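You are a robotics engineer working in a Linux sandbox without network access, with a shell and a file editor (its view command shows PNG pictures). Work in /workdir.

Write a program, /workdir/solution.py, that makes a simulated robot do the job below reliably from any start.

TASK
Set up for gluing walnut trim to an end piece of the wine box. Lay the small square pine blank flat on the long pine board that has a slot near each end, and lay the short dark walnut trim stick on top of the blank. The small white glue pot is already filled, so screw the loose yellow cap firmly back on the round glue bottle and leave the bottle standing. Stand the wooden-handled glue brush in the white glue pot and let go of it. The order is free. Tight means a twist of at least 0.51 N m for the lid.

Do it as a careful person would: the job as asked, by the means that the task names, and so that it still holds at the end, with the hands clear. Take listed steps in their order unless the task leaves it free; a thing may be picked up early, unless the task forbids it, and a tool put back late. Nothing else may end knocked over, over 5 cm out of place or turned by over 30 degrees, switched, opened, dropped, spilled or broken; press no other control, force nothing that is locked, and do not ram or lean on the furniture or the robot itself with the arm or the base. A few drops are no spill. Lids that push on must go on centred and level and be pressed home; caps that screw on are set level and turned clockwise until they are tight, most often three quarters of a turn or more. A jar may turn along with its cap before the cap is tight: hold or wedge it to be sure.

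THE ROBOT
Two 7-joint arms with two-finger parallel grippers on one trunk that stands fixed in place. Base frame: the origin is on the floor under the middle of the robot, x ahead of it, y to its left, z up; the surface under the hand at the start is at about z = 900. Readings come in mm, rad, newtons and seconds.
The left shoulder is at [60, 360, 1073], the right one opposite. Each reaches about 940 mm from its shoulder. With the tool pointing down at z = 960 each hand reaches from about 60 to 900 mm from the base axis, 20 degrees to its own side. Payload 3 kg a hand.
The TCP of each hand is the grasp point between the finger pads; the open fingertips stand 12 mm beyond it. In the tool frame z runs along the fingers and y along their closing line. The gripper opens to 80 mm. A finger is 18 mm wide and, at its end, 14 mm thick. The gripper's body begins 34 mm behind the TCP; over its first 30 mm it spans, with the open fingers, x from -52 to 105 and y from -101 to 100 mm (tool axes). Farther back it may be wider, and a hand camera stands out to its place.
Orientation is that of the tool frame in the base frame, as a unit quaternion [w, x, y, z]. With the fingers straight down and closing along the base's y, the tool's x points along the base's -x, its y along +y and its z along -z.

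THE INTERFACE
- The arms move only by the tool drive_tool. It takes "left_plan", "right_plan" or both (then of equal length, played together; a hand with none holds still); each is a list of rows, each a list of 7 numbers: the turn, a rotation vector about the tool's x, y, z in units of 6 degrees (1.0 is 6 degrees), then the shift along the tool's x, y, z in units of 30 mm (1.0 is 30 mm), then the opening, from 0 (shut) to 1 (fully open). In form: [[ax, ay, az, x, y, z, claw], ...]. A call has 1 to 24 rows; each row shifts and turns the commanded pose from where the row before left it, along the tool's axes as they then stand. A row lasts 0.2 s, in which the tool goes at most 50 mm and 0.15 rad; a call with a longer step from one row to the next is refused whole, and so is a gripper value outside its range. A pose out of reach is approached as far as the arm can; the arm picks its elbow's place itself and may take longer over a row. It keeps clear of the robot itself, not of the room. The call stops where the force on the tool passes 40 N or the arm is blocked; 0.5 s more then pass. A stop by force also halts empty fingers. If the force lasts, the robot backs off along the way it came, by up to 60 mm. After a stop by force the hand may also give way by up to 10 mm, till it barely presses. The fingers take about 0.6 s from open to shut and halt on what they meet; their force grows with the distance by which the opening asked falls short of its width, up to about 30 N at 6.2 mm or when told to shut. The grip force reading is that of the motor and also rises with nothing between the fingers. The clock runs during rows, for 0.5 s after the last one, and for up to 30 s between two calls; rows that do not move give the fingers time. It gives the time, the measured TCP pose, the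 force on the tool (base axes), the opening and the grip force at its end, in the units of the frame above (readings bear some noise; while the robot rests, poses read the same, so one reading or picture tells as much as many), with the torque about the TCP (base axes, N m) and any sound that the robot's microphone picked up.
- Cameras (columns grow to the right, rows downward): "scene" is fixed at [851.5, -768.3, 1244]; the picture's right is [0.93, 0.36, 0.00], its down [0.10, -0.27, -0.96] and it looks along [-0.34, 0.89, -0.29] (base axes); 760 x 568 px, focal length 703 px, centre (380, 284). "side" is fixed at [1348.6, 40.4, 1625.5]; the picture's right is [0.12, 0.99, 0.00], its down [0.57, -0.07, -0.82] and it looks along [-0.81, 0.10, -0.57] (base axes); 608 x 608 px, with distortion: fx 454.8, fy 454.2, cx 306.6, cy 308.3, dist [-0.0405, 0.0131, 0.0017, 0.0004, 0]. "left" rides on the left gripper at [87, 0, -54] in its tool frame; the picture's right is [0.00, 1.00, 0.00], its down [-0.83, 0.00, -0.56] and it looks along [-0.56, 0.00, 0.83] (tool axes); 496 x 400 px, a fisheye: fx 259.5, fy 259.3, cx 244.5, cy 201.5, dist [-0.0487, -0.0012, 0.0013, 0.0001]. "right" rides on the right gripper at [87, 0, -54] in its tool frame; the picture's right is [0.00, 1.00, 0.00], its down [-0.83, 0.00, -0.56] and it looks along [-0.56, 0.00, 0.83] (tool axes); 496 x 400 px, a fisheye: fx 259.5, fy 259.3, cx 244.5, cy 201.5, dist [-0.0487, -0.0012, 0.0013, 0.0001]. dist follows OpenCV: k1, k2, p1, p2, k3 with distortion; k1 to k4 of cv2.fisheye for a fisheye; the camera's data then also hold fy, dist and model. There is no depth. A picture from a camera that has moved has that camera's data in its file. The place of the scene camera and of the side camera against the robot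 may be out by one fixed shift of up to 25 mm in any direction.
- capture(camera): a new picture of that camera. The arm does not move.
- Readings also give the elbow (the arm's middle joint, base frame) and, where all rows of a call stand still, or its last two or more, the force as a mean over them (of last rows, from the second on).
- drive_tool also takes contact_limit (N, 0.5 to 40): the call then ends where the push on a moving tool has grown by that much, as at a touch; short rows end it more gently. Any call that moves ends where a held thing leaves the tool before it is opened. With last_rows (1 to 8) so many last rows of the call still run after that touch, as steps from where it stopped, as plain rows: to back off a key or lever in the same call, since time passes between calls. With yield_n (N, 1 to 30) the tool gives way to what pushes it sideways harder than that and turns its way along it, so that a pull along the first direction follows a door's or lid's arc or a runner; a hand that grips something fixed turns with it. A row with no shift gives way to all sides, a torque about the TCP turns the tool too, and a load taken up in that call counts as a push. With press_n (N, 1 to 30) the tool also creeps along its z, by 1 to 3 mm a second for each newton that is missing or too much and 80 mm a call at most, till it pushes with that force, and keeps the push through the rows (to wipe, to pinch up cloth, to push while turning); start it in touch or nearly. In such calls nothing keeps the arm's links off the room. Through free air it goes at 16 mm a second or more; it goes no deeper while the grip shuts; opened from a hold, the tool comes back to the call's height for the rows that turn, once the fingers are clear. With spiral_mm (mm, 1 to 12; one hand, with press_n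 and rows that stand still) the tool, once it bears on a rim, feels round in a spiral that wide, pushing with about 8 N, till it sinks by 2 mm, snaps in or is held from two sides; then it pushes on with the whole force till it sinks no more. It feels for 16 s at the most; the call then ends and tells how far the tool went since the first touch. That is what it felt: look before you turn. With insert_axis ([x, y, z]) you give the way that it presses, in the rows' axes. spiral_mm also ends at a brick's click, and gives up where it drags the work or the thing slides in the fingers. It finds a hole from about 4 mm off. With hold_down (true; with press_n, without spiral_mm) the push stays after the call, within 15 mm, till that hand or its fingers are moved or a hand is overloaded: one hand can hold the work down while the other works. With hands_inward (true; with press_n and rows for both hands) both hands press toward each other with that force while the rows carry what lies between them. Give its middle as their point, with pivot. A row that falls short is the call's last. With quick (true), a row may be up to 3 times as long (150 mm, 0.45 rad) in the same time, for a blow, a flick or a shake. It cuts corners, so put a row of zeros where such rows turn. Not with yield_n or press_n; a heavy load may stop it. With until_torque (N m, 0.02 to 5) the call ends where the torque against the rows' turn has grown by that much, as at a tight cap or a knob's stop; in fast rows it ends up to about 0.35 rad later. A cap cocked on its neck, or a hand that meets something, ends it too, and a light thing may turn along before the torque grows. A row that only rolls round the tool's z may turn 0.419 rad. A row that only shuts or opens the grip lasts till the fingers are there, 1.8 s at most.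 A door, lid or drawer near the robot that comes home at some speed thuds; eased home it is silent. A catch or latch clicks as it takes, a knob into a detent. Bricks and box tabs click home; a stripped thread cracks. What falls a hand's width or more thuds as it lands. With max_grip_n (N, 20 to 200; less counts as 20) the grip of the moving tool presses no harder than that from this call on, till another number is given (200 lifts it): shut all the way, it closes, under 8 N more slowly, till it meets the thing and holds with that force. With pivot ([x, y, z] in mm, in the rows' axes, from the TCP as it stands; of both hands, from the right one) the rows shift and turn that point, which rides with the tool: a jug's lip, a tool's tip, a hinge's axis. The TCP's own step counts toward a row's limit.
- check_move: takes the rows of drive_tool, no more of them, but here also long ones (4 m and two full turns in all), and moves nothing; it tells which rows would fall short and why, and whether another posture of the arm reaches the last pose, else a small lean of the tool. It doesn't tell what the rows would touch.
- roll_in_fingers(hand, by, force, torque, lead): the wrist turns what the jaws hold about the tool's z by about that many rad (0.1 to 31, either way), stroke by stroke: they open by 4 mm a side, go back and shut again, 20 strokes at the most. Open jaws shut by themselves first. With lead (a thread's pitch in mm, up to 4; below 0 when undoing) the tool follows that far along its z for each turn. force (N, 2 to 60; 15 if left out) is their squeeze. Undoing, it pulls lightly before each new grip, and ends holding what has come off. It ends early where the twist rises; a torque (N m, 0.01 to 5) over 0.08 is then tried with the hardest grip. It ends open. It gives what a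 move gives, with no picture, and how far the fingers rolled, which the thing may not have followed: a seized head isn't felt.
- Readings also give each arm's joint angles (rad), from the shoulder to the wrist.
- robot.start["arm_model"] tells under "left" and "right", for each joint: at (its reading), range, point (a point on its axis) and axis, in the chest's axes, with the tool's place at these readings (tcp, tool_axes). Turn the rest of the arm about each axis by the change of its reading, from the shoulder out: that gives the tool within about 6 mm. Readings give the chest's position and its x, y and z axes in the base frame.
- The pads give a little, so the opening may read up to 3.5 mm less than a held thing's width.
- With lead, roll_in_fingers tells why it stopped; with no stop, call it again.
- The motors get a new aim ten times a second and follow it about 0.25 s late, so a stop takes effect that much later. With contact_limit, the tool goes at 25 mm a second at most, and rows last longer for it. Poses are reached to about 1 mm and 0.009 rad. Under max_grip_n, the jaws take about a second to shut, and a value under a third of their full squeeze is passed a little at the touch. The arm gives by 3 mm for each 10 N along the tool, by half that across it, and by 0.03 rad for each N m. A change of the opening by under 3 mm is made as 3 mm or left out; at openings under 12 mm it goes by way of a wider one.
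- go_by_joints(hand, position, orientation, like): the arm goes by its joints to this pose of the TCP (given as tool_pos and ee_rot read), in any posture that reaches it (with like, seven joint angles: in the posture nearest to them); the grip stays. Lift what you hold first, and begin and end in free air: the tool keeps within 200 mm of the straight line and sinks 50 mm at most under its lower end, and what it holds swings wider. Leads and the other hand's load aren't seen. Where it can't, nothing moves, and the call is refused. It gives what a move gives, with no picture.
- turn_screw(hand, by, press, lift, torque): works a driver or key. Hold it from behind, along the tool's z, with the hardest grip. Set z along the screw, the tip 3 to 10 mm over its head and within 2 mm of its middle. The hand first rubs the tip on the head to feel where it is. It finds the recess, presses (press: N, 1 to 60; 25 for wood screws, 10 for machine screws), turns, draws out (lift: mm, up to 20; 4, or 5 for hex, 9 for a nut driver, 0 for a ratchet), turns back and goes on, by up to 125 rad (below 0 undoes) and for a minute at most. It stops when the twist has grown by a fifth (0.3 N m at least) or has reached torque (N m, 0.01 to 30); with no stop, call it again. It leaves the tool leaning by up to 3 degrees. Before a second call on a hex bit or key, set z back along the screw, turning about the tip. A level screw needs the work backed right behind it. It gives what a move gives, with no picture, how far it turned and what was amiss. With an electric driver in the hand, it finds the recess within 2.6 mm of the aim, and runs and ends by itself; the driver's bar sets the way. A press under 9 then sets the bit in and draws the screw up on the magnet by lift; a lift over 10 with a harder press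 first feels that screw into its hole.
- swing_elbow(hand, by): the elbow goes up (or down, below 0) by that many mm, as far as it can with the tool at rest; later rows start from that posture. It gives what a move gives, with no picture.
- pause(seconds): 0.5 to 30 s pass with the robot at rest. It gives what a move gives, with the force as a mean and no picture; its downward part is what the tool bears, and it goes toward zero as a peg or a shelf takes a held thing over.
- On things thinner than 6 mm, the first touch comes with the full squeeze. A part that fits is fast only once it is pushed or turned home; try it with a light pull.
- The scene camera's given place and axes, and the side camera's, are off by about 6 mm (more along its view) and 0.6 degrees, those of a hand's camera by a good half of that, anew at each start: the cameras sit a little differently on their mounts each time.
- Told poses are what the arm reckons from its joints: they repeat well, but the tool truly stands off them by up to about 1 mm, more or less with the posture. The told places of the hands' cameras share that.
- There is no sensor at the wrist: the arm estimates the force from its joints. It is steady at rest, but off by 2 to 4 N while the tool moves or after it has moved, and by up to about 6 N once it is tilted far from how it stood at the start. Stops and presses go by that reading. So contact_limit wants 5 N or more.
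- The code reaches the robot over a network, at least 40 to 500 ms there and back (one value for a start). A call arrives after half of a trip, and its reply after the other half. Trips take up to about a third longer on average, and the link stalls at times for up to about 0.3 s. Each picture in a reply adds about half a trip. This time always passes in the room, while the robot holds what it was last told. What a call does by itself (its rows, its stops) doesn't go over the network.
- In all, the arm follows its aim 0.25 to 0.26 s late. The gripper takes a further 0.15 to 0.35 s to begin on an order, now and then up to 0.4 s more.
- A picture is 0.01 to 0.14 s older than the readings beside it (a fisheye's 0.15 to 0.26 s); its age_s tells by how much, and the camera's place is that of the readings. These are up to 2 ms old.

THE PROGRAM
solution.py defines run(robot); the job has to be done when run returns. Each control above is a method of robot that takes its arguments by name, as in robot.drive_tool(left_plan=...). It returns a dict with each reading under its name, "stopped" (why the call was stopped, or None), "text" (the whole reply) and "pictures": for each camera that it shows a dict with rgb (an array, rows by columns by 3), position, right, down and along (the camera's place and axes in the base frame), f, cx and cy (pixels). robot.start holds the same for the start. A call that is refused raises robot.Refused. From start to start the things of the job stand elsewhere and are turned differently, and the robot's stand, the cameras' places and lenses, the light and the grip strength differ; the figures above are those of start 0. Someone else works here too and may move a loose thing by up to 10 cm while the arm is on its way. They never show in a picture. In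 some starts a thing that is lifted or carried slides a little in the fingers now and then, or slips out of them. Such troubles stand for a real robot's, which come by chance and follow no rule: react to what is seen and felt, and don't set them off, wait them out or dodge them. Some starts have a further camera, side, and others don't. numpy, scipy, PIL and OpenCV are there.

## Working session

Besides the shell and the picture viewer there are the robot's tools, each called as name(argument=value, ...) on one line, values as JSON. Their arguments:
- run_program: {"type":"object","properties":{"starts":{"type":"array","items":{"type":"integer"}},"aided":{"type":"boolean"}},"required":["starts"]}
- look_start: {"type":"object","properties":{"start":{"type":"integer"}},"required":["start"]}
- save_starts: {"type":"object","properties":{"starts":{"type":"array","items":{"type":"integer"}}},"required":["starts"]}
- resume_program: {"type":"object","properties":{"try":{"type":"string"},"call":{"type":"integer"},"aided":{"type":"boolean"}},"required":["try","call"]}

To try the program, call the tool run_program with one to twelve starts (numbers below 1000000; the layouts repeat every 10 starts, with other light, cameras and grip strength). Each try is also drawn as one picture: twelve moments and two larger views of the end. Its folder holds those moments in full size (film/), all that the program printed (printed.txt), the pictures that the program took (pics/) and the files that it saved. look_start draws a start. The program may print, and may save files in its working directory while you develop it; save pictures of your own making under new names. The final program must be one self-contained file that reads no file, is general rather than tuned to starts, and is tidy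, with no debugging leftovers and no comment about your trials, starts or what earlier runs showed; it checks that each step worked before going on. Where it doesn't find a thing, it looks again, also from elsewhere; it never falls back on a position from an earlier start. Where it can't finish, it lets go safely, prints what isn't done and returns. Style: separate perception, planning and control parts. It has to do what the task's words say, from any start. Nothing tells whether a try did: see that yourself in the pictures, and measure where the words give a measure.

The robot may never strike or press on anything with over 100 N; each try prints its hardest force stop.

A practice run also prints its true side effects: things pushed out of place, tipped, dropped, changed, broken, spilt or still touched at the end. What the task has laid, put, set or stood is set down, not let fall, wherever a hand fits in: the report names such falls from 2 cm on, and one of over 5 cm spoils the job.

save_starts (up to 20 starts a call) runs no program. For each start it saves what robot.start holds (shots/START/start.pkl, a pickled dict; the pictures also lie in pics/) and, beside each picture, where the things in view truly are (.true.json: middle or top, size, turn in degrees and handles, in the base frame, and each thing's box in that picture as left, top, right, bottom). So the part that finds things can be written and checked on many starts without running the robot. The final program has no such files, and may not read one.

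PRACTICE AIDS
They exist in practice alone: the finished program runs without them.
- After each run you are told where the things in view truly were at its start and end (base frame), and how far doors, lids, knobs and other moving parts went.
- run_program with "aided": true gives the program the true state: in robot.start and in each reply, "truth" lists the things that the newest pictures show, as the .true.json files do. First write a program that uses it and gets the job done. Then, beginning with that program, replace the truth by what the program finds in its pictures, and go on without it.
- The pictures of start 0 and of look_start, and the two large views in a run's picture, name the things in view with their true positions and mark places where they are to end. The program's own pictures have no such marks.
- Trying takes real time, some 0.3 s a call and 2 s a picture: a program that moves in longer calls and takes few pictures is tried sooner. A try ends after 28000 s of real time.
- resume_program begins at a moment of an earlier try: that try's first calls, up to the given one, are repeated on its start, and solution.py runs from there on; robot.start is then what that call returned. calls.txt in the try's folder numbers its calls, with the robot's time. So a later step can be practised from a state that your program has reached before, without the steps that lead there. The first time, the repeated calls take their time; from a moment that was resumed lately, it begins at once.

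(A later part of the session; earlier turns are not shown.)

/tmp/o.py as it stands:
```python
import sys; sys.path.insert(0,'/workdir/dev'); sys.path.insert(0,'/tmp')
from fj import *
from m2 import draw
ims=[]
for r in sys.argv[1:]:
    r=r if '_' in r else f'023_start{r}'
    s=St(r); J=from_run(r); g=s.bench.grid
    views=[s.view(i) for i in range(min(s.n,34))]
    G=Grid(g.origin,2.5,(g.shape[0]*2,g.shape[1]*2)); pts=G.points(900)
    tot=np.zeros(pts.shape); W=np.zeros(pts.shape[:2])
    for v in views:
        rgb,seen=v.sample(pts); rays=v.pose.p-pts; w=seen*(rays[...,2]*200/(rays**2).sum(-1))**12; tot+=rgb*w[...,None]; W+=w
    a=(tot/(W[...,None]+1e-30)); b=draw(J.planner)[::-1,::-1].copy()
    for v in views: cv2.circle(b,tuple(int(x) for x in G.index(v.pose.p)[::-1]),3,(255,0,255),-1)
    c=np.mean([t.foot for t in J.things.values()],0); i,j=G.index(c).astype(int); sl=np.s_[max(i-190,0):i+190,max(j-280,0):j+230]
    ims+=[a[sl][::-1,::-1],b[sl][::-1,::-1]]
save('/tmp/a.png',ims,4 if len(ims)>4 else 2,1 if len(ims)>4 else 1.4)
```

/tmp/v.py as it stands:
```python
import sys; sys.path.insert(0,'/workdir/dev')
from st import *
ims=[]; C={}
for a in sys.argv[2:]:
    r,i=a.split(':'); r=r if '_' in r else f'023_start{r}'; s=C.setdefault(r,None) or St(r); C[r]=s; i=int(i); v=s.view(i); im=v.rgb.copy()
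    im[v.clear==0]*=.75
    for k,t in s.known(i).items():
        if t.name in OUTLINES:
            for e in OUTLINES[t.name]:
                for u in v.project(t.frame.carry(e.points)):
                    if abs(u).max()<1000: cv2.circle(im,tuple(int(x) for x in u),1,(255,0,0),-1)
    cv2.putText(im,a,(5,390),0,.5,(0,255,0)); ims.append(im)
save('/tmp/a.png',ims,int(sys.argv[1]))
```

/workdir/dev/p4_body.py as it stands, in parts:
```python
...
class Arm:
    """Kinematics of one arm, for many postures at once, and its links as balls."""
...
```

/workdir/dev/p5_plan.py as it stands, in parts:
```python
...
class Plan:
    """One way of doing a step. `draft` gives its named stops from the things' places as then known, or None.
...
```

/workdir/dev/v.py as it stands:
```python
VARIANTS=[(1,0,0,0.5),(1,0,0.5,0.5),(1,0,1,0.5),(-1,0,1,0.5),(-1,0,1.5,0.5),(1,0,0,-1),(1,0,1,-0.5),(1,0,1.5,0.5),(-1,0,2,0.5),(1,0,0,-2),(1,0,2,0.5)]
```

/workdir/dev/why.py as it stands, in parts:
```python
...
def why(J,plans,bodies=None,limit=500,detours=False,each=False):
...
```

run_program(starts=[40,41,42,43,44,45,46,47,48,49,52], aided=true)

```text
start 40: the program ran to its end; ended at 1917 s after 1210 calls; force stops 0; side effects: none; picture: runs/024_start40/film.png
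truly, at the start (base frame, mm): square pine blank middle [559.0, -42.0, 909.0], turned -20.0 degrees; pine board face top [781.0, -35.0, 918.0], turned 57.0 degrees; short walnut trim middle [670.0, -288.0, 905.0], turned 34.0 degrees; round glue bottle middle [518.0, 108.0, 984.0], turned -6.0 degrees; glue brush middle [499.0, 424.0, 905.0], turned 88.0 degrees; glue pot top [748.0, 516.0, 904.0], turned 82.0 degrees; lid middle [650.0, 238.0, 910.0], turned -90.0 degrees; sanding block middle [810.0, 403.0, 915.0], turned 0.0 degrees; slotted pine board middle [781.0, -35.0, 909.0], turned 57.0 degrees
truly, at the end (base frame, mm): square pine blank middle [783.0, -36.0, 927.0], turned -33.0 degrees; pine board face top [781.0, -35.0, 918.0], turned 57.0 degrees; short walnut trim middle [782.0, -38.0, 941.0], turned 57.0 degrees; round glue bottle middle [518.0, 108.0, 984.0], turned -5.0 degrees; glue brush middle [692.0, 559.0, 933.0], turned -42.0 degrees; glue pot top [748.0, 516.0, 904.0], turned 82.0 degrees
truly, parts that move: sanding disc turns from 0 (shut) to 360 (open) degrees: 0 at the start, 0 to 0 on the way, 0 at the end; sander switch turns from -22 (shut) to 22 (open) degrees: -22 at the start, -22 to -22 on the way, -22 at the end; sliding box lid slides from 0 (shut) to 330 (open) mm: 0 at the start, 0 to 0 on the way, 0 at the end
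While laying the blank on the board: the way on is blocked.
While standing the brush in the pot: the brush is not to be seen.
While standing the brush in the pot: the brush is not to be seen.
While standing the brush in the pot: the brush is not to be seen.
While standing the brush in the pot: the brush is not to be seen.
Stopped: the brush is not to be seen.
Not done: standing the brush in the pot.

start 41: the program did not end by itself; ended at 225 s after 130 calls; force stops 0; side effects: none; picture: runs/024_start41/film.png
truly, at the start (base frame, mm): square pine blank middle [281.0, -214.0, 909.0], turned -7.0 degrees; pine board face top [480.0, -312.0, 918.0], turned -90.0 degrees; short walnut trim middle [403.0, -412.0, 905.0], turned 87.0 degrees; round glue bottle middle [449.0, 71.0, 984.0], turned -163.0 degrees; glue brush middle [346.0, 291.0, 905.0], turned 89.0 degrees; glue pot top [778.0, 21.0, 904.0], turned -145.0 degrees; black stand middle [2870.0, -2191.0, 457.0], turned -90.0 degrees; sliding box lid middle [745.0, -363.0, 1000.0], slid to 0.0 (shut 0.0, open 330.0); sanding disc middle [703.0, 190.0, 1025.0], turned to 0.0 degrees (shut 0.0, open 360.0); slotted pine board middle [480.0, -312.0, 909.0], turned -90.0 degrees; pine wine box middle [745.0, -350.0, 956.0], turned -90.0 degrees; sanding block middle [560.0, 143.0, 915.0], turned 0.0 degrees; lid middle [400.0, -22.0, 910.0], turned -90.0 degrees; sander switch middle [775.0, 107.0, 988.0], turned to -22.0 degrees (shut -22.0, open 22.0); tape measure middle [730.0, -80.0, 933.0], turned -20.0 degrees; beech joining wafer middle [555.0, -536.0, 906.0], turned -92.0 degrees
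truly, at the end (base frame, mm): square pine blank middle [281.0, -214.0, 909.0], turned -7.0 degrees; pine board face top [480.0, -312.0, 918.0], turned -90.0 degrees; short walnut trim middle [403.0, -412.0, 905.0], turned 87.0 degrees; round glue bottle middle [449.0, 71.0, 984.0], turned -163.0 degrees; glue brush middle [346.0, 291.0, 905.0], turned 89.0 degrees; glue pot top [778.0, 21.0, 904.0], turned -145.0 degrees
truly, parts that move: sliding box lid slides from 0 (shut) to 330 (open) mm: 0 at the start, 0 to 0 on the way, 0 at the end; sanding disc turns from 0 (shut) to 360 (open) degrees: 0 at the start, 0 to 0 on the way, 0 at the end; sander switch turns from -22 (shut) to 22 (open) degrees: -22 at the start, -22 to -22 on the way, -22 at the end

start 42: the program ran to its end; ended at 861 s after 501 calls; force stops 0; side effects: none; picture: runs/024_start42/film.png
truly, at the start (base frame, mm): square pine blank middle [314.0, 429.0, 909.0], turned 45.0 degrees; pine board face top [501.0, 622.0, 918.0], turned 155.0 degrees; short walnut trim middle [437.0, 334.0, 905.0], turned -59.0 degrees; round glue bottle middle [124.0, 584.0, 984.0], turned -134.0 degrees; glue brush middle [86.0, 817.0, 905.0], turned 113.0 degrees; glue pot top [362.0, 895.0, 904.0], turned 124.0 degrees; black stand middle [3507.0, 906.0, 457.0], turned -45.0 degrees; slotted pine board middle [501.0, 622.0, 909.0], turned 155.0 degrees; lid middle [227.0, 692.0, 910.0], turned -45.0 degrees; beech joining wafer middle [681.0, 418.0, 906.0], turned -42.0 degrees; beech joining wafer middle [701.0, 438.0, 906.0], turned -47.0 degrees; beech joining wafer middle [720.0, 458.0, 906.0], turned -41.0 degrees
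truly, at the end (base frame, mm): square pine blank middle [314.0, 429.0, 909.0], turned 45.0 degrees; pine board face top [501.0, 622.0, 918.0], turned 155.0 degrees; short walnut trim middle [437.0, 334.0, 905.0], turned -59.0 degrees; round glue bottle middle [123.0, 582.0, 984.0], turned -133.0 degrees; glue brush middle [86.0, 817.0, 905.0], turned 113.0 degrees; glue pot top [362.0, 895.0, 904.0], turned 124.0 degrees; lid middle [123.0, 582.0, 1062.0], turned 60.0 degrees; slotted pine board middle [501.0, 622.0, 909.0], turned 155.0 degrees; sanding block middle [224.0, 921.0, 915.0], turned 45.0 degrees; glue pot middle [362.0, 895.0, 920.0], turned 124.0 degrees
truly, parts that move: sliding box lid slides from 0 (shut) to 330 (open) mm: 0 at the start, 0 to 0 on the way, 0 at the end; sanding disc turns from 0 (shut) to 360 (open) degrees: 0 at the start, 0 to 0 on the way, 0 at the end; sander switch turns from -22 (shut) to 22 (open) degrees: -22 at the start, -22 to -22 on the way, -22 at the end
While screwing the cap tight: the left hand was stopped: stopped in row 3 (left hand): the held thing left the tool; the commanded pose is now the measured one.
While screwing the cap tight: the left hand fell short by 3 mm and 1 degrees.
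While putting the bottle back: the left hand was stopped: stopped in row 3 (left hand): the held thing left the tool; the commanded pose is now the measured one.
e 1933, in edge_place
    laying = self.best(self.ways.blank_layings([hand], [side], [roll]))
  File "solution.py", line 1513, in best
    return next(self.feasible(plans, bodies), None)
  File "solution.py", line 1001, in feasible
    good += self.follow(hand, own, postures[hand], bodies[other(hand)], True) if own else []
            ~~~~~~~~~~~^^^^^^^^^^^^^^^^^^^^^^^^^^^^^^^^^^^^^^^^^^^^^^^^^^^^^^
  File "solution.py", line 2106, in g
    if before: before(self,*a,**k)
               ~~~~~~^^^^^^^^^^^^^
  File "solution.py", line 2134, in guard
    if _tm.time()-t0>GUARD: raise RuntimeError('time guard')
                            ^^^^^^^^^^^^^^^^^^^^^^^^^^^^^^^^
RuntimeError: time guard

start 43: the program ran to its end; ended at 940 s after 478 calls; force stops 0; side effects: none; picture: runs/024_start43/film.png
truly, at the start (base frame, mm): square pine blank middle [600.0, -40.0, 909.0], turned 2.0 degrees; pine board face top [791.0, 84.0, 918.0], turned -85.0 degrees; short walnut trim middle [604.0, -165.0, 905.0], turned 72.0 degrees; round glue bottle middle [566.0, 95.0, 984.0], turned -54.0 degrees; glue brush middle [707.0, 435.0, 905.0], turned -10.0 degrees; glue pot top [836.0, 331.0, 904.0], turned 149.0 degrees; lid middle [700.0, 300.0, 910.0], turned -90.0 degrees
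truly, at the end (base frame, mm): square pine blank middle [789.0, 84.0, 927.0], turned -85.0 degrees; pine board face top [791.0, 84.0, 918.0], turned -85.0 degrees; short walnut trim middle [788.0, 85.0, 941.0], turned 5.0 degrees; round glue bottle middle [566.0, 95.0, 984.0], turned -56.0 degrees; glue brush middle [834.0, 332.0, 985.0], turned -98.0 degrees; glue pot top [836.0, 331.0, 904.0], turned 149.0 degrees; black stand middle [3170.0, -1791.0, 457.0], turned -90.0 degrees; glue pot middle [836.0, 331.0, 920.0], turned 149.0 degrees; sanding block middle [860.0, 465.0, 915.0], turned 0.0 degrees; tape measure middle [1030.0, 320.0, 933.0], turned -20.0 degrees; sanding disc middle [1003.0, 590.0, 1025.0], turned to 0.0 degrees (shut 0.0, open 360.0); sander switch middle [1075.0, 507.0, 988.0], turned to -22.0 degrees (shut -22.0, open 22.0); slotted pine board middle [791.0, 84.0, 909.0], turned -85.0 degrees; lid middle [566.0, 95.0, 1062.0], turned 14.0 degrees; wine bottle middle [1200.0, 330.0, 1050.0], turned -80.0 degrees; sliding box lid middle [1045.0, 37.0, 1000.0], slid to 0.0 (shut 0.0, open 330.0)
truly, parts that move: sanding disc turns from 0 (shut) to 360 (open) degrees: 0 at the start, 0 to 0 on the way, 0 at the end; sliding box lid slides from 0 (shut) to 330 (open) mm: 0 at the start, 0 to 0 on the way, 0 at the end; sander switch turns from -22 (shut) to 22 (open) degrees: -22 at the start, -22 to -22 on the way, -22 at the end

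start 44: the program ran to its end; ended at 1503 s after 795 calls; force stops 1, the hardest at 40 N; side effects: none; picture: runs/024_start44/film.png
truly, at the start (base frame, mm): square pine blank middle [498.0, -54.0, 909.0], turned -59.0 degrees; pine board face top [655.0, -40.0, 918.0], turned -88.0 degrees; short walnut trim middle [474.0, -242.0, 905.0], turned -148.0 degrees; round glue bottle middle [626.0, 336.0, 984.0], turned 39.0 degrees; glue brush middle [492.0, 333.0, 905.0], turned -107.0 degrees; glue pot top [753.0, 210.0, 904.0], turned -163.0 degrees; black stand middle [3070.0, -1841.0, 457.0], turned -90.0 degrees; lid middle [600.0, 226.0, 910.0], turned -90.0 degrees; slotted pine board middle [655.0, -40.0, 909.0], turned -88.0 degrees
truly, at the end (base frame, mm): square pine blank middle [656.0, -41.0, 927.0], turned -88.0 degrees; pine board face top [655.0, -40.0, 918.0], turned -88.0 degrees; short walnut trim middle [656.0, -42.0, 941.0], turned -178.0 degrees; round glue bottle middle [626.0, 335.0, 984.0], turned 29.0 degrees; glue brush middle [750.0, 194.0, 985.0], turned 36.0 degrees; glue pot top [750.0, 194.0, 904.0], turned -161.0 degrees; black stand middle [3070.0, -1841.0, 457.0], turned -90.0 degrees; lid middle [626.0, 335.0, 1062.0], turned 1.0 degrees; glue pot middle [750.0, 194.0, 920.0], turned -161.0 degrees; tape measure middle [930.0, 270.0, 933.0], turned -20.0 degrees; sanding block middle [760.0, 391.0, 915.0], turned 0.0 degrees; sliding box lid middle [945.0, -13.0, 1000.0], slid to 0.0 (shut 0.0, open 330.0); pine wine box middle [945.0, 0.0, 956.0], turned -90.0 degrees; slotted pine board middle [655.0, -40.0, 909.0], turned -88.0 degrees; sander switch middle [975.0, 457.0, 988.0], turned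 to -22.0 degrees (shut -22.0, open 22.0); wine bottle middle [1100.0, 280.0, 1050.0], turned -80.0 degrees
truly, parts that move: sanding disc turns from 0 (shut) to 360 (open) degrees: 0 at the start, 0 to 0 on the way, 0 at the end; sander switch turns from -22 (shut) to 22 (open) degrees: -22 at the start, -22 to -22 on the way, -22 at the end; sliding box lid slides from 0 (shut) to 330 (open) mm: 0 at the start, 0 to 0 on the way, 0 at the end
While laying the blank on the board: the blank does not slide.
While laying the blank on the board: the blank is not where it was.
While standing the brush in the pot: the brush does not come down on the pot's floor.
While standing the brush in the pot: the brush is not where it was.

start 45: the program ran to its end; ended at 1809 s after 986 calls; force stops 0; side effects: end board on the floor; end board was dropped, not set down; picture: runs/024_start45/film.png
truly, at the start (base frame, mm): square pine blank middle [568.0, -99.0, 909.0], turned 174.0 degrees; pine board face top [740.0, -134.0, 918.0], turned 110.0 degrees; short walnut trim middle [526.0, -318.0, 905.0], turned -70.0 degrees; round glue bottle middle [533.0, 49.0, 984.0], turned 11.0 degrees; glue brush middle [593.0, 303.0, 905.0], turned 6.0 degrees; glue pot top [760.0, 164.0, 904.0], turned 13.0 degrees; black stand middle [3120.0, -1841.0, 457.0], turned -90.0 degrees; slotted pine board middle [740.0, -134.0, 909.0], turned 110.0 degrees; beech joining wafer middle [777.0, -391.0, 906.0], turned -87.0 degrees; beech joining wafer middle [805.0, -391.0, 906.0], turned -92.0 degrees; beech joining wafer middle [833.0, -391.0, 906.0], turned -86.0 degrees; shallow steel tray middle [805.0, -422.0, 907.0], turned -90.0 degrees; beech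 joining wafer middle [777.0, -453.0, 906.0], turned -94.0 degrees; beech joining wafer middle [805.0, -453.0, 906.0], turned -85.0 degrees; beech joining wafer middle [833.0, -453.0, 906.0], turned -93.0 degrees; lid middle [650.0, 123.0, 910.0], turned -90.0 degrees
truly, at the end (base frame, mm): square pine blank middle [445.0, -96.0, 9.0], turned -16.0 degrees; pine board face top [740.0, -134.0, 918.0], turned 110.0 degrees; short walnut trim middle [526.0, -318.0, 905.0], turned -70.0 degrees; round glue bottle middle [532.0, 48.0, 984.0], turned 12.0 degrees; glue brush middle [759.0, 164.0, 984.0], turned 175.0 degrees; glue pot top [760.0, 164.0, 904.0], turned 13.0 degrees; black stand middle [3120.0, -1841.0, 457.0], turned -90.0 degrees
truly, parts that move: sliding box lid slides from 0 (shut) to 330 (open) mm: 0 at the start, 0 to 0 on the way, 0 at the end; sanding disc turns from 0 (shut) to 360 (open) degrees: 0 at the start, 0 to 0 on the way, 0 at the end; sander switch turns from -22 (shut) to 22 (open) degrees: -22 at the start, -22 to -22 on the way, -22 at the end
While laying the blank on the board: the blank is not where it was.
While laying the blank on the board: the blank is not to be seen.
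While laying the blank on the board: the blank is not to be seen.
While laying the blank on the board: the blank is not to be seen.
Stopped: the blank is not to be seen.
Not done: laying the blank on the board.
Not done: laying the trim on the blank.

start 46: the program ran to its end; ended at 1086 s after 625 calls; force stops 0; side effects: none; picture: runs/024_start46/film.png
truly, at the start (base frame, mm): square pine blank middle [525.0, 74.0, 909.0], turned 58.0 degrees; pine board face top [739.0, 35.0, 918.0], turned -90.0 degrees; short walnut trim middle [500.0, -111.0, 905.0], turned -53.0 degrees; round glue bottle middle [574.0, 303.0, 984.0], turned -99.0 degrees; glue brush middle [658.0, 548.0, 905.0], turned 87.0 degrees; glue pot top [761.0, 368.0, 904.0], turned 100.0 degrees; slotted pine board middle [739.0, 35.0, 909.0], turned -90.0 degrees; lid middle [650.0, 302.0, 910.0], turned -90.0 degrees; beech joining wafer middle [777.0, -212.0, 906.0], turned -87.0 degrees
truly, at the end (base frame, mm): square pine blank middle [741.0, 35.0, 927.0], turned 89.0 degrees; pine board face top [739.0, 35.0, 918.0], turned -90.0 degrees; short walnut trim middle [741.0, 36.0, 941.0], turned -2.0 degrees; round glue bottle middle [574.0, 303.0, 984.0], turned -100.0 degrees; glue brush middle [761.0, 368.0, 985.0], turned -52.0 degrees; glue pot top [761.0, 368.0, 904.0], turned 100.0 degrees; black stand middle [3120.0, -1791.0, 457.0], turned -90.0 degrees; lid middle [574.0, 303.0, 1062.0], turned 15.0 degrees; glue pot middle [761.0, 368.0, 920.0], turned 100.0 degrees; sanding block middle [810.0, 467.0, 915.0], turned 0.0 degrees; tape measure middle [980.0, 320.0, 933.0], turned -20.0 degrees; sanding disc middle [953.0, 590.0, 1025.0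], turned to 0.0 degrees (shut 0.0, open 360.0); sander switch middle [1025.0, 507.0, 988.0], turned to -22.0 degrees (shut -22.0, open 22.0); slotted pine board middle [739.0, 35.0, 909.0], turned -90.0 degrees; sliding box lid middle [995.0, 37.0, 1000.0], slid to 0.0 (shut 0.0, open 330.0); wine bottle middle [1150.0, 330.0, 1050.0], turned -80.0 degrees
truly, parts that move: sliding box lid slides from 0 (shut) to 330 (open) mm: 0 at the start, 0 to 0 on the way, 0 at the end; sanding disc turns from 0 (shut) to 360 (open) degrees: 0 at the start, 0 to 0 on the way, 0 at the end; sander switch turns from -22 (shut) to 22 (open) degrees: -22 at the start, -22 to -22 on the way, -22 at the end
While laying the trim on the blank: the way on is blocked.

start 47: the program ran to its end; ended at 998 s after 607 calls; force stops 1, the hardest at 40 N; side effects: none; picture: runs/024_start47/film.png
truly, at the start (base frame, mm): square pine blank middle [544.0, -4.0, 909.0], turned -15.0 degrees; pine board face top [781.0, -9.0, 918.0], turned 113.0 degrees; short walnut trim middle [522.0, -118.0, 905.0], turned -167.0 degrees; round glue bottle middle [556.0, 124.0, 984.0], turned -17.0 degrees; glue brush middle [689.0, 435.0, 905.0], turned 122.0 degrees; glue pot top [733.0, 272.0, 904.0], turned -94.0 degrees; lid middle [650.0, 246.0, 910.0], turned -90.0 degrees; glue pot middle [733.0, 272.0, 920.0], turned -94.0 degrees; sanding block middle [810.0, 411.0, 915.0], turned 0.0 degrees
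truly, at the end (base frame, mm): square pine blank middle [783.0, -8.0, 927.0], turned 23.0 degrees; pine board face top [781.0, -9.0, 918.0], turned 113.0 degrees; short walnut trim middle [783.0, -8.0, 941.0], turned -157.0 degrees; round glue bottle middle [556.0, 125.0, 984.0], turned -18.0 degrees; glue brush middle [733.0, 272.0, 984.0], turned 32.0 degrees; glue pot top [733.0, 272.0, 904.0], turned -94.0 degrees; black stand middle [3120.0, -1791.0, 457.0], turned -90.0 degrees; lid middle [556.0, 125.0, 1062.0], turned 58.0 degrees; glue pot middle [733.0, 272.0, 920.0], turned -94.0 degrees; sanding block middle [810.0, 411.0, 915.0], turned 0.0 degrees; tape measure middle [980.0, 320.0, 933.0], turned -20.0 degrees; slotted pine board middle [781.0, -9.0, 909.0], turned 113.0 degrees; sliding box lid middle [995.0, 37.0, 1000.0], slid to 0.0 (shut 0.0, open 330.0); pine wine box middle [995.0, 50.0, 956.0], turned -90.0 degrees; sander switch middle [1025.0, 507.0, 988.0], turned to -22.0 degrees (shut -22.0, open 22.0); wine bottle middle [1150.0, 330.0, 1050.0], turned -80.0 degrees
truly, parts that move: sanding disc turns from 0 (shut) to 360 (open) degrees: 0 at the start, 0 to 0 on the way, 0 at the end; sander switch turns from -22 (shut) to 22 (open) degrees: -22 at the start, -22 to -22 on the way, -22 at the end; sliding box lid slides from 0 (shut) to 330 (open) mm: 0 at the start, 0 to 0 on the way, 0 at the end
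While screwing the cap tight: no way to the bottle was found.
While laying the blank on the board: the blank does not slide.

start 48: the program ran to its end; ended at 1370 s after 733 calls; force stops 0; side effects: end board doesn't lie flat; square pine blank was let fall 3 cm into its place; picture: runs/024_start48/film.png
truly, at the start (base frame, mm): square pine blank middle [472.0, -192.0, 909.0], turned 100.0 degrees; pine board face top [760.0, -157.0, 918.0], turned 100.0 degrees; short walnut trim middle [601.0, -282.0, 905.0], turned 120.0 degrees; round glue bottle middle [601.0, -62.0, 984.0], turned -69.0 degrees; glue brush middle [494.0, 113.0, 905.0], turned 13.0 degrees; glue pot top [570.0, 238.0, 904.0], turned 14.0 degrees; black stand middle [3070.0, -1891.0, 457.0], turned -90.0 degrees; glue pot middle [570.0, 238.0, 920.0], turned 14.0 degrees; lid middle [634.0, 110.0, 910.0], turned -90.0 degrees; slotted pine board middle [760.0, -157.0, 909.0], turned 100.0 degrees; beech joining wafer middle [761.0, -404.0, 906.0], turned -87.0 degrees; beech joining wafer middle [789.0, -404.0, 906.0], turned -92.0 degrees; beech joining wafer middle [761.0, -466.0, 906.0], turned -94.0 degrees; shallow steel tray middle [789.0, -435.0, 907.0], turned -90.0 degrees; beech joining wafer middle [817.0, -404.0, 906.0], turned -86.0 degrees; sanding block middle [794.0, 275.0, 915.0], turned 0.0 degrees
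truly, at the end (base frame, mm): square pine blank middle [625.0, -209.0, 915.0], turned 75.0 degrees; pine board face top [760.0, -157.0, 918.0], turned 100.0 degrees; short walnut trim middle [610.0, -287.0, 905.0], turned 115.0 degrees; round glue bottle middle [601.0, -63.0, 984.0], turned -69.0 degrees; glue brush middle [569.0, 239.0, 985.0], turned 66.0 degrees; glue pot top [570.0, 238.0, 904.0], turned 14.0 degrees; black stand middle [3070.0, -1891.0, 457.0], turned -90.0 degrees; lid middle [601.0, -63.0, 1062.0], turned -4.0 degrees; slotted pine board middle [760.0, -157.0, 909.0], turned 100.0 degrees; beech joining wafer middle [761.0, -404.0, 906.0], turned -87.0 degrees; beech joining wafer middle [789.0, -404.0, 906.0], turned -92.0 degrees; beech joining wafer middle [817.0, -404.0, 906.0], turned -86.0 degrees; shallow steel tray middle [789.0, -435.0, 907.0], turned -90.0 degrees; beech joining wafer middle [761.0, -466.0, 906.0], turned -94.0 degrees; beech joining wafer middle [789.0, -466.0, 906.0], turned -85.0 degrees; beech joining wafer middle [817.0, -466.0, 906.0], turned -93.0 degrees
truly, parts that move: sanding disc turns from 0 (shut) to 360 (open) degrees: 0 at the start, 0 to 0 on the way, 0 at the end; sander switch turns from -22 (shut) to 22 (open) degrees: -22 at the start, -22 to -22 on the way, -22 at the end; sliding box lid slides from 0 (shut) to 330 (open) mm: 0 at the start, 0 to 0 on the way, 0 at the end
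While laying the blank on the board: the blank is not where it was.
While laying the blank on the board: the blank is not where it was.
While laying the blank on the board: the way on is blocked.
While laying the blank on the board: the right hand was stopped: stopped in row 10 (right hand): the held thing left the tool; the commanded pose is now the measured one.
While laying the blank on the board: there is no room to work.
e 1933, in edge_place
    laying = self.best(self.ways.blank_layings([hand], [side], [roll]))
  File "solution.py", line 1513, in best
    return next(self.feasible(plans, bodies), None)
  File "solution.py", line 1001, in feasible
    good += self.follow(hand, own, postures[hand], bodies[other(hand)], True) if own else []
            ~~~~~~~~~~~^^^^^^^^^^^^^^^^^^^^^^^^^^^^^^^^^^^^^^^^^^^^^^^^^^^^^^
  File "solution.py", line 2106, in g
    if before: before(self,*a,**k)
               ~~~~~~^^^^^^^^^^^^^
  File "solution.py", line 2134, in guard
    if _tm.time()-t0>GUARD: raise RuntimeError('time guard')
                            ^^^^^^^^^^^^^^^^^^^^^^^^^^^^^^^^
RuntimeError: time guard

start 49: the program ran to its end; ended at 1002 s after 649 calls; force stops 0; side effects: none; picture: runs/024_start49/film.png
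truly, at the start (base frame, mm): square pine blank middle [562.0, -133.0, 909.0], turned -131.0 degrees; pine board face top [730.0, -171.0, 918.0], turned -90.0 degrees; short walnut trim middle [614.0, -311.0, 905.0], turned -35.0 degrees; round glue bottle middle [556.0, 52.0, 984.0], turned 144.0 degrees; glue brush middle [583.0, 371.0, 905.0], turned -30.0 degrees; glue pot top [841.0, -43.0, 904.0], turned 61.0 degrees; lid middle [650.0, 119.0, 910.0], turned -90.0 degrees; sanding block middle [810.0, 284.0, 915.0], turned 0.0 degrees; slotted pine board middle [730.0, -171.0, 909.0], turned -90.0 degrees
truly, at the end (base frame, mm): square pine blank middle [562.0, -133.0, 909.0], turned -131.0 degrees; pine board face top [730.0, -171.0, 918.0], turned -90.0 degrees; short walnut trim middle [614.0, -311.0, 905.0], turned -35.0 degrees; round glue bottle middle [556.0, 52.0, 984.0], turned 142.0 degrees; glue brush middle [836.0, -26.0, 985.0], turned -113.0 degrees; glue pot top [837.0, -24.0, 904.0], turned 62.0 degrees; lid middle [556.0, 52.0, 1062.0], turned 12.0 degrees; slotted pine board middle [730.0, -171.0, 909.0], turned -90.0 degrees; glue pot middle [837.0, -24.0, 920.0], turned 62.0 degrees; beech joining wafer middle [777.0, -395.0, 906.0], turned -87.0 degrees; beech joining wafer middle [805.0, -395.0, 906.0], turned -92.0 degrees; beech joining wafer middle [833.0, -395.0, 906.0], turned -86.0 degrees; shallow steel tray middle [805.0, -426.0, 907.0], turned -90.0 degrees; beech joining wafer middle [777.0, -457.0, 906.0], turned -94.0 degrees; beech joining wafer middle [805.0, -457.0, 906.0], turned -85.0 degrees; beech joining wafer middle [833.0, -457.0, 906.0], turned -93.0 degrees
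truly, parts that move: sanding disc turns from 0 (shut) to 360 (open) degrees: 0 at the start, 0 to 0 on the way, 0 at the end; sander switch turns from -22 (shut) to 22 (open) degrees: -22 at the start, -22 to -22 on the way, -22 at the end; sliding box lid slides from 0 (shut) to 330 (open) mm: 0 at the start, 0 to 0 on the way, 0 at the end
While standing the brush in the pot: the brush does not come down on the pot's floor.
Not done: laying the blank on the board.
Not done: laying the trim on the blank.

start 52: the program did not end by itself; ended at 266 s after 141 calls; force stops 0; side effects: none; picture: runs/024_start52/film.png
truly, at the start (base frame, mm): square pine blank middle [314.0, 429.0, 909.0], turned 45.0 degrees; pine board face top [501.0, 622.0, 918.0], turned 155.0 degrees; short walnut trim middle [437.0, 334.0, 905.0], turned -59.0 degrees; round glue bottle middle [124.0, 584.0, 984.0], turned -134.0 degrees; glue brush middle [86.0, 817.0, 905.0], turned 113.0 degrees; glue pot top [362.0, 895.0, 904.0], turned 124.0 degrees; slotted pine board middle [501.0, 622.0, 909.0], turned 155.0 degrees; lid middle [227.0, 692.0, 910.0], turned -45.0 degrees; sliding box lid middle [713.0, 695.0, 1000.0], slid to 0.0 (shut 0.0, open 330.0); beech joining wafer middle [681.0, 418.0, 906.0], turned -42.0 degrees; beech joining wafer middle [701.0, 438.0, 906.0], turned -47.0 degrees; pine wine box middle [703.0, 704.0, 956.0], turned -45.0 degrees; beech joining wafer middle [720.0, 458.0, 906.0], turned -41.0 degrees
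truly, at the end (base frame, mm): square pine blank middle [314.0, 429.0, 909.0], turned 45.0 degrees; pine board face top [501.0, 622.0, 918.0], turned 155.0 degrees; short walnut trim middle [437.0, 334.0, 905.0], turned -59.0 degrees; round glue bottle middle [124.0, 584.0, 984.0], turned -134.0 degrees; glue brush middle [86.0, 817.0, 905.0], turned 113.0 degrees; glue pot top [362.0, 895.0, 904.0], turned 124.0 degrees; beech joining wafer middle [725.0, 374.0, 906.0], turned -49.0 degrees; beech joining wafer middle [681.0, 418.0, 906.0], turned -42.0 degrees; beech joining wafer middle [744.0, 394.0, 906.0], turned -40.0 degrees; shallow steel tray middle [722.0, 416.0, 907.0], turned -45.0 degrees; beech joining wafer middle [701.0, 438.0, 906.0], turned -47.0 degrees; beech joining wafer middle [764.0, 414.0, 906.0], turned -48.0 degrees; beech joining wafer middle [720.0, 458.0, 906.0], turned -41.0 degrees
truly, parts that move: sliding box lid slides from 0 (shut) to 330 (open) mm: 0 at the start, 0 to 0 on the way, 0 at the end; sanding disc turns from 0 (shut) to 360 (open) degrees: 0 at the start, 0 to 0 on the way, 0 at the end; sander switch turns from -22 (shut) to 22 (open) degrees: -22 at the start, -22 to -22 on the way, -22 at the end
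```

```bash
cd /workdir/runs
for s in 41 52; do ls 024_start$s; cat 024_start$s/printed.txt | tail -5; tail -3 024_start$s/log.txt; tail -2 024_start$s/calls.txt; grep -c capture 024_start$s/calls.txt; done; for s in 49 45; do echo ---- $s; grep -v "  at " 024_start$s/log.txt | cut -c1-170 | grep -v twist | head -56; done
```

```text
calls.txt
film
film.png
log.txt
pics
printed.txt
solution.py
129 225.1 s pause
130 225.3 s capture
27
calls.txt
film
film.png
log.txt
pics
printed.txt
solution.py
 265.6   begin NONE
 265.6   begin NONE
140 263.6 s capture
141 265.6 s drive_tool
27
---- 49
 193.3 == sweep [] call 126 pic 23 real 226
 305.9 == sweep [] call 193 pic 38 real 312
 392.0 survey 50 views, real 382 call 250 [471.4   8.2 900. ] [array([ 0.5,  1.8, -7.4]), array([ 2.2, -2.7,  7. ])]
 392.0    bottle [556.5  51.7 900. ] 0 s1.00 err [ 0.5 -0.3] 0
 392.0    pot [840.  -43.2 900. ] 0 s0.99 err [-1.  -0.2] 0
 392.0    cap [650.6 118.7 900. ] 0 s1.00 err [ 0.6 -0.3] 0
 392.0    brush [584.1 371.4 900. ] 330 s0.99 err [1.1 0.4] 0
 392.0    blank [ 562.1 -133.5  900. ] 49 s1.00 err [ 0.1 -0.5] 0
 392.0 == cap_bottle [] call 250 pic 50 real 382
 417.8   begin right c4.0 holding 0 78
 421.6   watch pic 51 bottle [556.9  51.5 900. ] 0 s1.00 err [ 0.9 -0.5] 0
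 429.9   grip bottle 57.0 32.1
 429.9 == seat_cap ['left'] call 262 pic 52 real 453
 434.7   begin left c3.4 capping (60, 0, 60, 0) 60
 439.7   watch pic 53 cap [650.7 119.7 900. ] 0 s1.00 err [0.7 0.7] 0
 447.3   grip cap 38.5 32.0
 452.6   watch pic 55 bottle [556.7  51.9 900. ] 0 s1.00 err [0.7 0.9] 0
 462.2   press {} p=[ 557.1   51.9 1072. ] w=38.4 F=[-0.5, 2.7, 7.3]
 462.2 == screw [] call 288 pic 56 real 481
 463.8    truth cap [556.0, 51.0, 1065.0] -91.0 0
 497.9    stopped: stopped in row 18 (left hand): the torque grew by the amount asked; the commanded pose is now the measured one
 526.5 == let_go [] call 330 pic 56 real 533
 543.3 == inspect ['bottle'] call 341 pic 56 real 541
 572.4    bottle [556.   51.1 900. ] 0 s1.00 err [ 0.  -0.9] 0
 572.4 == stand_brush [] call 358 pic 59 real 554
 582.2   begin left c1.1 standing (0, 0, 36.0, -50) 100
 586.3   watch pic 60 brush [586.1 370.5 900. ] 330 s1.00 err [ 3.1 -0.5] -0
 593.7   grip brush 13.1 32.2
 603.9    INHAND brush moved [1.  2.  0.2] tilt off 0.2 [827.0, 26.0, 1041.0] -36.0 90
 635.0   touch None gap [3.91, 0.12]
 635.0 !! TROUBLE in stand_brush the brush does not come down on the pot's floor pic 62 call 409
 635.0 == let_go [] call 409 pic 63 real 599
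 638.3    truth pot [837.0, -24.0, 920.0] 62.0 0
 651.9    truth brush [583.0, 371.0, 905.0] -31.0 0
 659.1 == check [] call 422 pic 63 real 615
 659.1 == inspect ['pot'] call 422 pic 63 real 615
 681.4    pot [836.7 -24.8 900. ] 0 s0.99 err [-0.3 -0.8] 0
 681.4 == inspect ['brush'] call 437 pic 66 real 625
 706.6    brush [583.9 370.2 900. ] 330 s1.00 err [ 0.9 -0.8] 1
 706.6 == stand_brush [] call 453 pic 69 real 637
 715.6   begin left c1.5 standing (0, 0, 36.0, -50) 100
 719.7   watch pic 70 brush [585.9 370.  900. ] 329 s1.00 err [ 2.9 -1. ] 0
 726.9   grip brush 13.1 31.7
 765.0   touch -3.6 gap [3.68, 0.55]
 766.5   ease p=[ 835.1  -17.2 1031.3] w=13.1 F=[0.6, 2.2, 3.2] {'name': 'glue brush', 'centre': [836.0, -26.0, 985.0], 'size': [160.0, 19.0, 11.0], 'yaw': -115.0, 'tilt'
 771.3   eased {'name': 'glue brush', 'centre': [836.0, -26.0, 985.0], 'size': [160.0, 19.0, 11.0], 'yaw': -113.0, 'tilt': 90, 'foot_top_z': [904.0, 1065.0]}
 773.6    truth brush [836.0, -26.0, 985.0] -113.0 90
 780.6 == check_brush [] call 510 pic 73 real 686
 803.1 == check [] call 525 pic 76 real 697
 803.1 == inspect ['bottle'] call 525 pic 76 real 697
 829.7    bottle [555.9  51.1 900. ] 0 s1.00 err [-0.1 -0.9] 0
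 829.7 == check_brush [] call 542 pic 79 real 710
 858.6 == inspect ['pot'] call 558 pic 82 real 723
 874.1    pot [836.9 -25.  900. ] 0 s0.87 err [-0.1 -1. ] 0
 874.1 == inspect ['blank'] call 569 pic 85 real 732
 903.3    blank [ 562.2 -133.3  900. ] 49 s1.00 err [ 0.2 -0.3] 0
---- 45
 343.8 survey 31 views, real 470 call 171 [471.1   8.2 900. ] [array([1.2, 3.4, 0. ]), array([ 1.1, -1.7,  0.4])]
 343.8    board [ 739.8 -132.9  900. ] 110 s1.00 err [-0.2  1.1] -0
 343.8    bottle [532.8  49.3 900. ] 0 s1.00 err [-0.2  0.3] 0
 343.8    pot [758.8 164.3 900. ] 0 s0.95 err [-1.2  0.3] 0
 343.8    cap [649.8 123.9 900. ] 0 s1.00 err [-0.2  0.9] 0
 343.8    brush [593.4 303.5 900. ] 6 s0.98 err [0.4 0.5] 0
 343.8    trim [ 526.4 -317.   900. ] 111 s1.00 err [0.4 1. ] 1
 343.8    blank [568.1 -98.  900. ] 174 s1.00 err [0.1 1. ] -0
 343.8 == cap_bottle [] call 171 pic 31 real 470
 379.1   begin right c1.5 holding 0 78
 384.1   watch pic 32 bottle [533.1  48.2 900. ] 0 s1.00 err [ 0.1 -0.8] 0
 392.4   grip bottle 56.2 31.9
 392.4 == seat_cap ['left'] call 182 pic 33 real 545
 399.0   begin left c1.0 capping (240, 0, 60, 0) 240
 404.7   watch pic 34 cap [650.1 123.  900. ] 0 s1.00 err [ 0.1 -0. ] 0
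 415.5   grip cap 38.6 32.2
 422.5   watch pic 36 bottle [533.3  48.1 900. ] 0 s0.98 err [0.3 0.1] 0
 431.5   press {} p=[ 533.2   48.5 1071.2] w=38.6 F=[-1.5, 0.4, -1.1]
 431.5 == screw [] call 205 pic 37 real 579
 432.9    truth cap [533.0, 48.0, 1065.0] -90.0 0
 471.7    stopped: stopped in row 18 (left hand): the torque grew by the amount asked; the commanded pose is now the measured one
 506.5 == let_go [] call 246 pic 37 real 643
 527.0 == inspect ['bottle'] call 258 pic 37 real 655
 555.4    bottle [531.8  48.8 900. ] 0 s1.00 err [-0.2  0.8] 0
 555.4 == lay_blank [] call 275 pic 40 real 668
 555.4 == drag [] call 275 pic 40 real 687
 574.9   begin right c0.3 dragging  420
 580.6   watch pic 41 blank [567.2 -99.  900. ] 174 s1.00 err [-0.8 -0. ] -0
 585.4    truth blank [526.0, -152.0, 909.0] 174.0 0
 587.1    truth blank [520.0, -159.0, 909.0] 174.0 0
 589.1   press {} p=[574.  -99.3 926.9] w=44.1 F=[0.5, -0.3, 2.0]
 592.4    truth blank [472.0, -185.0, 909.0] -172.0 0
 594.2    truth blank [572.0, -88.0, 131.0] -103.0 79
 594.2    text: , -324.9, 1385.0] right joints allow a turn about the tool's z of: [2.618, -3.665] chest position: [0.2, 0.0, 1073.0] chest axes: [[1.0, 0.0, -0.0001], [0
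 595.6    truth blank [445.0, -96.0, 9.0] -16.0 180
 598.5 !! TROUBLE in watch the blank is not where it was pic 42 call 291
 598.5 == let_go [] call 291 pic 43 real 706
 605.1 == check [] call 295 pic 43 real 708
 605.1 == inspect ['board'] call 295 pic 43 real 708
 625.4    board [ 740.  -133.2  900. ] 110 s1.00 err [-0.   0.8] -0
 625.4 == inspect ['blank'] call 308 pic 46 real 719
 653.0 == sweep [] call 323 pic 49 real 734
 853.0 !! TROUBLE in inspect the blank is not to be seen pic 75 call 438
 853.0 == let_go [] call 438 pic 76 real 841
 858.9 == check [] call 440 pic 76 real 843
 858.9 == inspect ['board'] call 440 pic 76 real 843
 892.5    board [ 739.8 -133.1  900. ] 110 s1.00 err [-0.2  0.9] -0
 892.5 == inspect ['blank'] call 458 pic 79 real 859
 921.0 == sweep [] call 473 pic 82 real 874
1099.2 !! TROUBLE in inspect the blank is not to be seen pic 106 call 579
1099.2 == let_go [] call 579 pic 107 real 971
1106.1 == check [] call 581 pic 107 real 973
1106.1 == inspect ['board'] call 581 pic 107 real 973
1139.0    board [ 739.9 -133.2  900. ] 110 s1.00 err [-0.1  0.8] -0
1139.0 == inspect ['blank'] call 599 pic 110 real 989
1165.0 == sweep [] call 614 pic 113 real 1004
```

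```bash
cd /workdir/runs; f(){ grep -v twist 024_start$1/log.txt | cut -c1-175 | awk -v a=$2 -v b=$3 '$1>=a && $1<=b'; }; echo --40; grep -E "TROUBLE|onward" 024_start40/log.txt | head -3 | cut -c1-250; grep -n -B14 -A8 " touch " 024_start40/log.txt | cut -c1-200 | head -40; echo --44; grep -B7 -A3 "does not slide" 024_start44/log.txt | cut -c1-200; echo --47;  grep -B9 -A3 "does not slide" 024_start47/log.txt | cut -c1-200;  grep -B6 "no way to the b" 024_start47/log.txt | cut -c1-250; echo --46; grep -B6 "is blocked" 024_start46/log.txt | cut -c1-250
```

```text
--40
 546.7   onward fails hover right c1.4 laying 2 -1 0 50 0 [-0.5 -0.4  1.7  2.6 -1.4  1.2  1. ] [-0.5 -0.3  1.7  2.6 -1.5  1.2  1. ]
 546.7 !! TROUBLE in lay_blank the way on is blocked pic 44 call 316
1015.0 !! TROUBLE in inspect the brush is not to be seen pic 100 call 640
92- 708.1 == inspect ['blank', 'trim'] call 427 pic 61 real 720
93- 732.5    blank [783.4 -37.1 918. ] 147 s0.84 err [ 0.4 -1.1] 0
94- 732.5    trim [783.  -38.7 936. ] 57 s1.00 err [ 1.  -0.7] 0
95- 732.5 == stand_brush [] call 443 pic 64 real 733
96- 746.4   begin left c1.0 standing (180, 10, 36.0, -50) 140
97- 749.6   at hover p=[497.9 361.8 988.6] w=79.6 F=[-1.0, -2.9, -1.1]
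98- 750.6   watch pic 65 brush [500.6 423.9 900. ] 88 s1.00 err [ 1.6 -0.1] -0
99- 753.3   at above p=[498.9 368.4 943.7] w=36.3 F=[-1.0, -2.4, 0.4]
100- 757.1   at grip p=[498.5 373.3 914.5] w=36.3 F=[-1.0, -1.4, 0.8]
101- 758.2   grip brush 13.0 43.6
102- 763.5   at turned p=[ 664.5  477.2 1041.8] w=13.0 F=[-0.8, -1.0, -0.9]
103- 767.2   at near p=[ 687.3  567.5 1088.3] w=13.0 F=[-0.1, -1.9, 0.2]
104- 769.0   at over p=[ 741.7  522.2 1087.5] w=13.0 F=[-0.7, -1.7, -0.8]
105- 778.5    INHAND brush moved [ 1.6  1.5 -0.3] tilt off 0.2 [748.0, 517.0, 986.0] -68.0 90
106: 787.6   touch 1.9 gap [1.92, 0.27]
107- 790.8   ease p=[ 741.5  523.  1036.9] w=13.0 F=[-0.7, -2.3, -2.3] {'name': 'glue brush', 'centre': [748.0, 517.0, 985.0], 'size': [160.0, 19.0, 11.0], 'yaw': -94.0, 'tilt': 90, 'foot_top_z': [905
108- 793.7    INHAND brush moved [ 1.4 -1.  -4.2] tilt off -2.9 [744.0, 520.0, 984.0] -41.0 93
109- 795.5    INHAND brush moved [  3.2  -0.3 -12.4] tilt off -12.9 [734.0, 528.0, 983.0] -40.0 103
110- 795.5   eased {'name': 'glue brush', 'centre': [734.0, 528.0, 983.0], 'size': [160.0, 19.0, 11.0], 'yaw': -40.0, 'tilt': 103, 'foot_top_z': [904.0, 1063.0]}
111- 797.9    truth brush [734.0, 528.0, 983.0] -40.0 103
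112- 800.0    truth brush [702.0, 549.0, 938.0] -40.0 158
113- 800.0   at away p=[ 696.2  560.1 1044.4] w=44.0 F=[0.0, -2.0, -1.4]
114- 801.3    truth brush [692.0, 559.0, 933.0] -42.0 160
--44
 653.3 == drag [] call 344 pic 44 real 759
 688.7   begin right c0.4 dragging  330
 693.2   at hover p=[ 503.6  -50.6 1029.2] w=79.8 F=[1.1, 0.0, 1.4]
 694.6   watch pic 45 blank [497.8 -54.2 900. ] 121 s1.00 err [-0.2 -0.2] -0
 699.0   at above p=[503.2 -50.7 955. ] w=43.8 F=[-0.1, 0.5, 2.0]
 703.0   press {} p=[504.1 -50.5 930.3] w=43.5 F=[-0.3, -1.1, 5.1]
 704.4    stopped: stopped in row 3 (right hand): the force on the tool passed its limit at 40 N (the readings are from after the stop); the commanded pose is now the me
 704.4 !! TROUBLE in drag the blank does not slide pic 45 call 358
 704.4 == let_go [] call 358 pic 46 real 780
 711.6 == check [] call 362 pic 46 real 783
 711.6 == inspect ['board'] call 362 pic 46 real 783
--47
 532.4 == lay_blank [] call 316 pic 46 real 622
 532.4 == drag [] call 316 pic 46 real 642
 552.3   begin right c0.2 dragging  450
 555.3   at hover p=[ 551.    -5.1 1029.6] w=79.9 F=[-0.1, -2.3, 0.8]
 556.4   watch pic 47 blank [544.1  -3.5 900. ] 165 s1.00 err [0.1 0.5] -0
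 559.5    truth blank [635.0, -16.0, 909.0] -10.0 0
 559.5   at above p=[550.5  -5.1 954.7] w=43.9 F=[-0.7, -1.3, 0.8]
 562.7   press {} p=[550.8  -5.1 919.3] w=43.9 F=[-1.0, -2.1, -1.1]
 564.5    stopped: stopped in row 7 (right hand): the force on the tool passed its limit at 40 N (the readings are from after the stop); the commanded pose is now the me
 564.5 !! TROUBLE in drag the blank does not slide pic 47 call 327
 564.5 == let_go [] call 327 pic 48 real 655
 571.0 == check [] call 331 pic 48 real 657
 571.0 == inspect ['board'] call 331 pic 48 real 657
 264.9    brush [689.3 436.7 900. ] 122 s0.98 err [0.3 1.7] 0
 264.9    trim [ 522.2 -117.   900. ] 13 s1.00 err [0.2 1. ] 0
 264.9    blank [544.5  -2.9 900. ] 165 s1.00 err [0.5 1.1] -0
 264.9 == cap_bottle [] call 164 pic 31 real 413
 298.4   onward fails entry right c1.2 holding 15 78 [-0.3 -0.3  1.2  2.2 -2.   0.6 -0.7] [-0.4 -0.3  1.2  2.2 -2.   0.6 -0.7]
 298.4   begin NONE
 298.4 !! TROUBLE in cap_bottle no way to the bottle was found pic 30 call 166
--46
 769.7    trim [737.8 -68.1 936. ] -180 s0.78 err [-2.2 -2.1] 0
 769.7 == lay_trim [] call 421 pic 60 real 748
 769.7 == transfer ['trim'] call 421 pic 60 real 749
 773.8   begin right c1.0 moving  (0, 0, 34.0, 0)  50 0
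 775.0   NOTED pic 60 trim [739.8 -66.4 918. ] 0 s1.00 err [-0.2 -0.4] 0
 775.0   onward fails entry right c1.0 moving  (0, 0, 34.0, 0)  50 0 [ 0.4  0.4  0.   1.3 -0.   1.4 -2.7] [ 0.4  0.4 -0.   1.3  0.   1.4 -2.8]
 775.0 !! TROUBLE in transfer the way on is blocked pic 60 call 424
```

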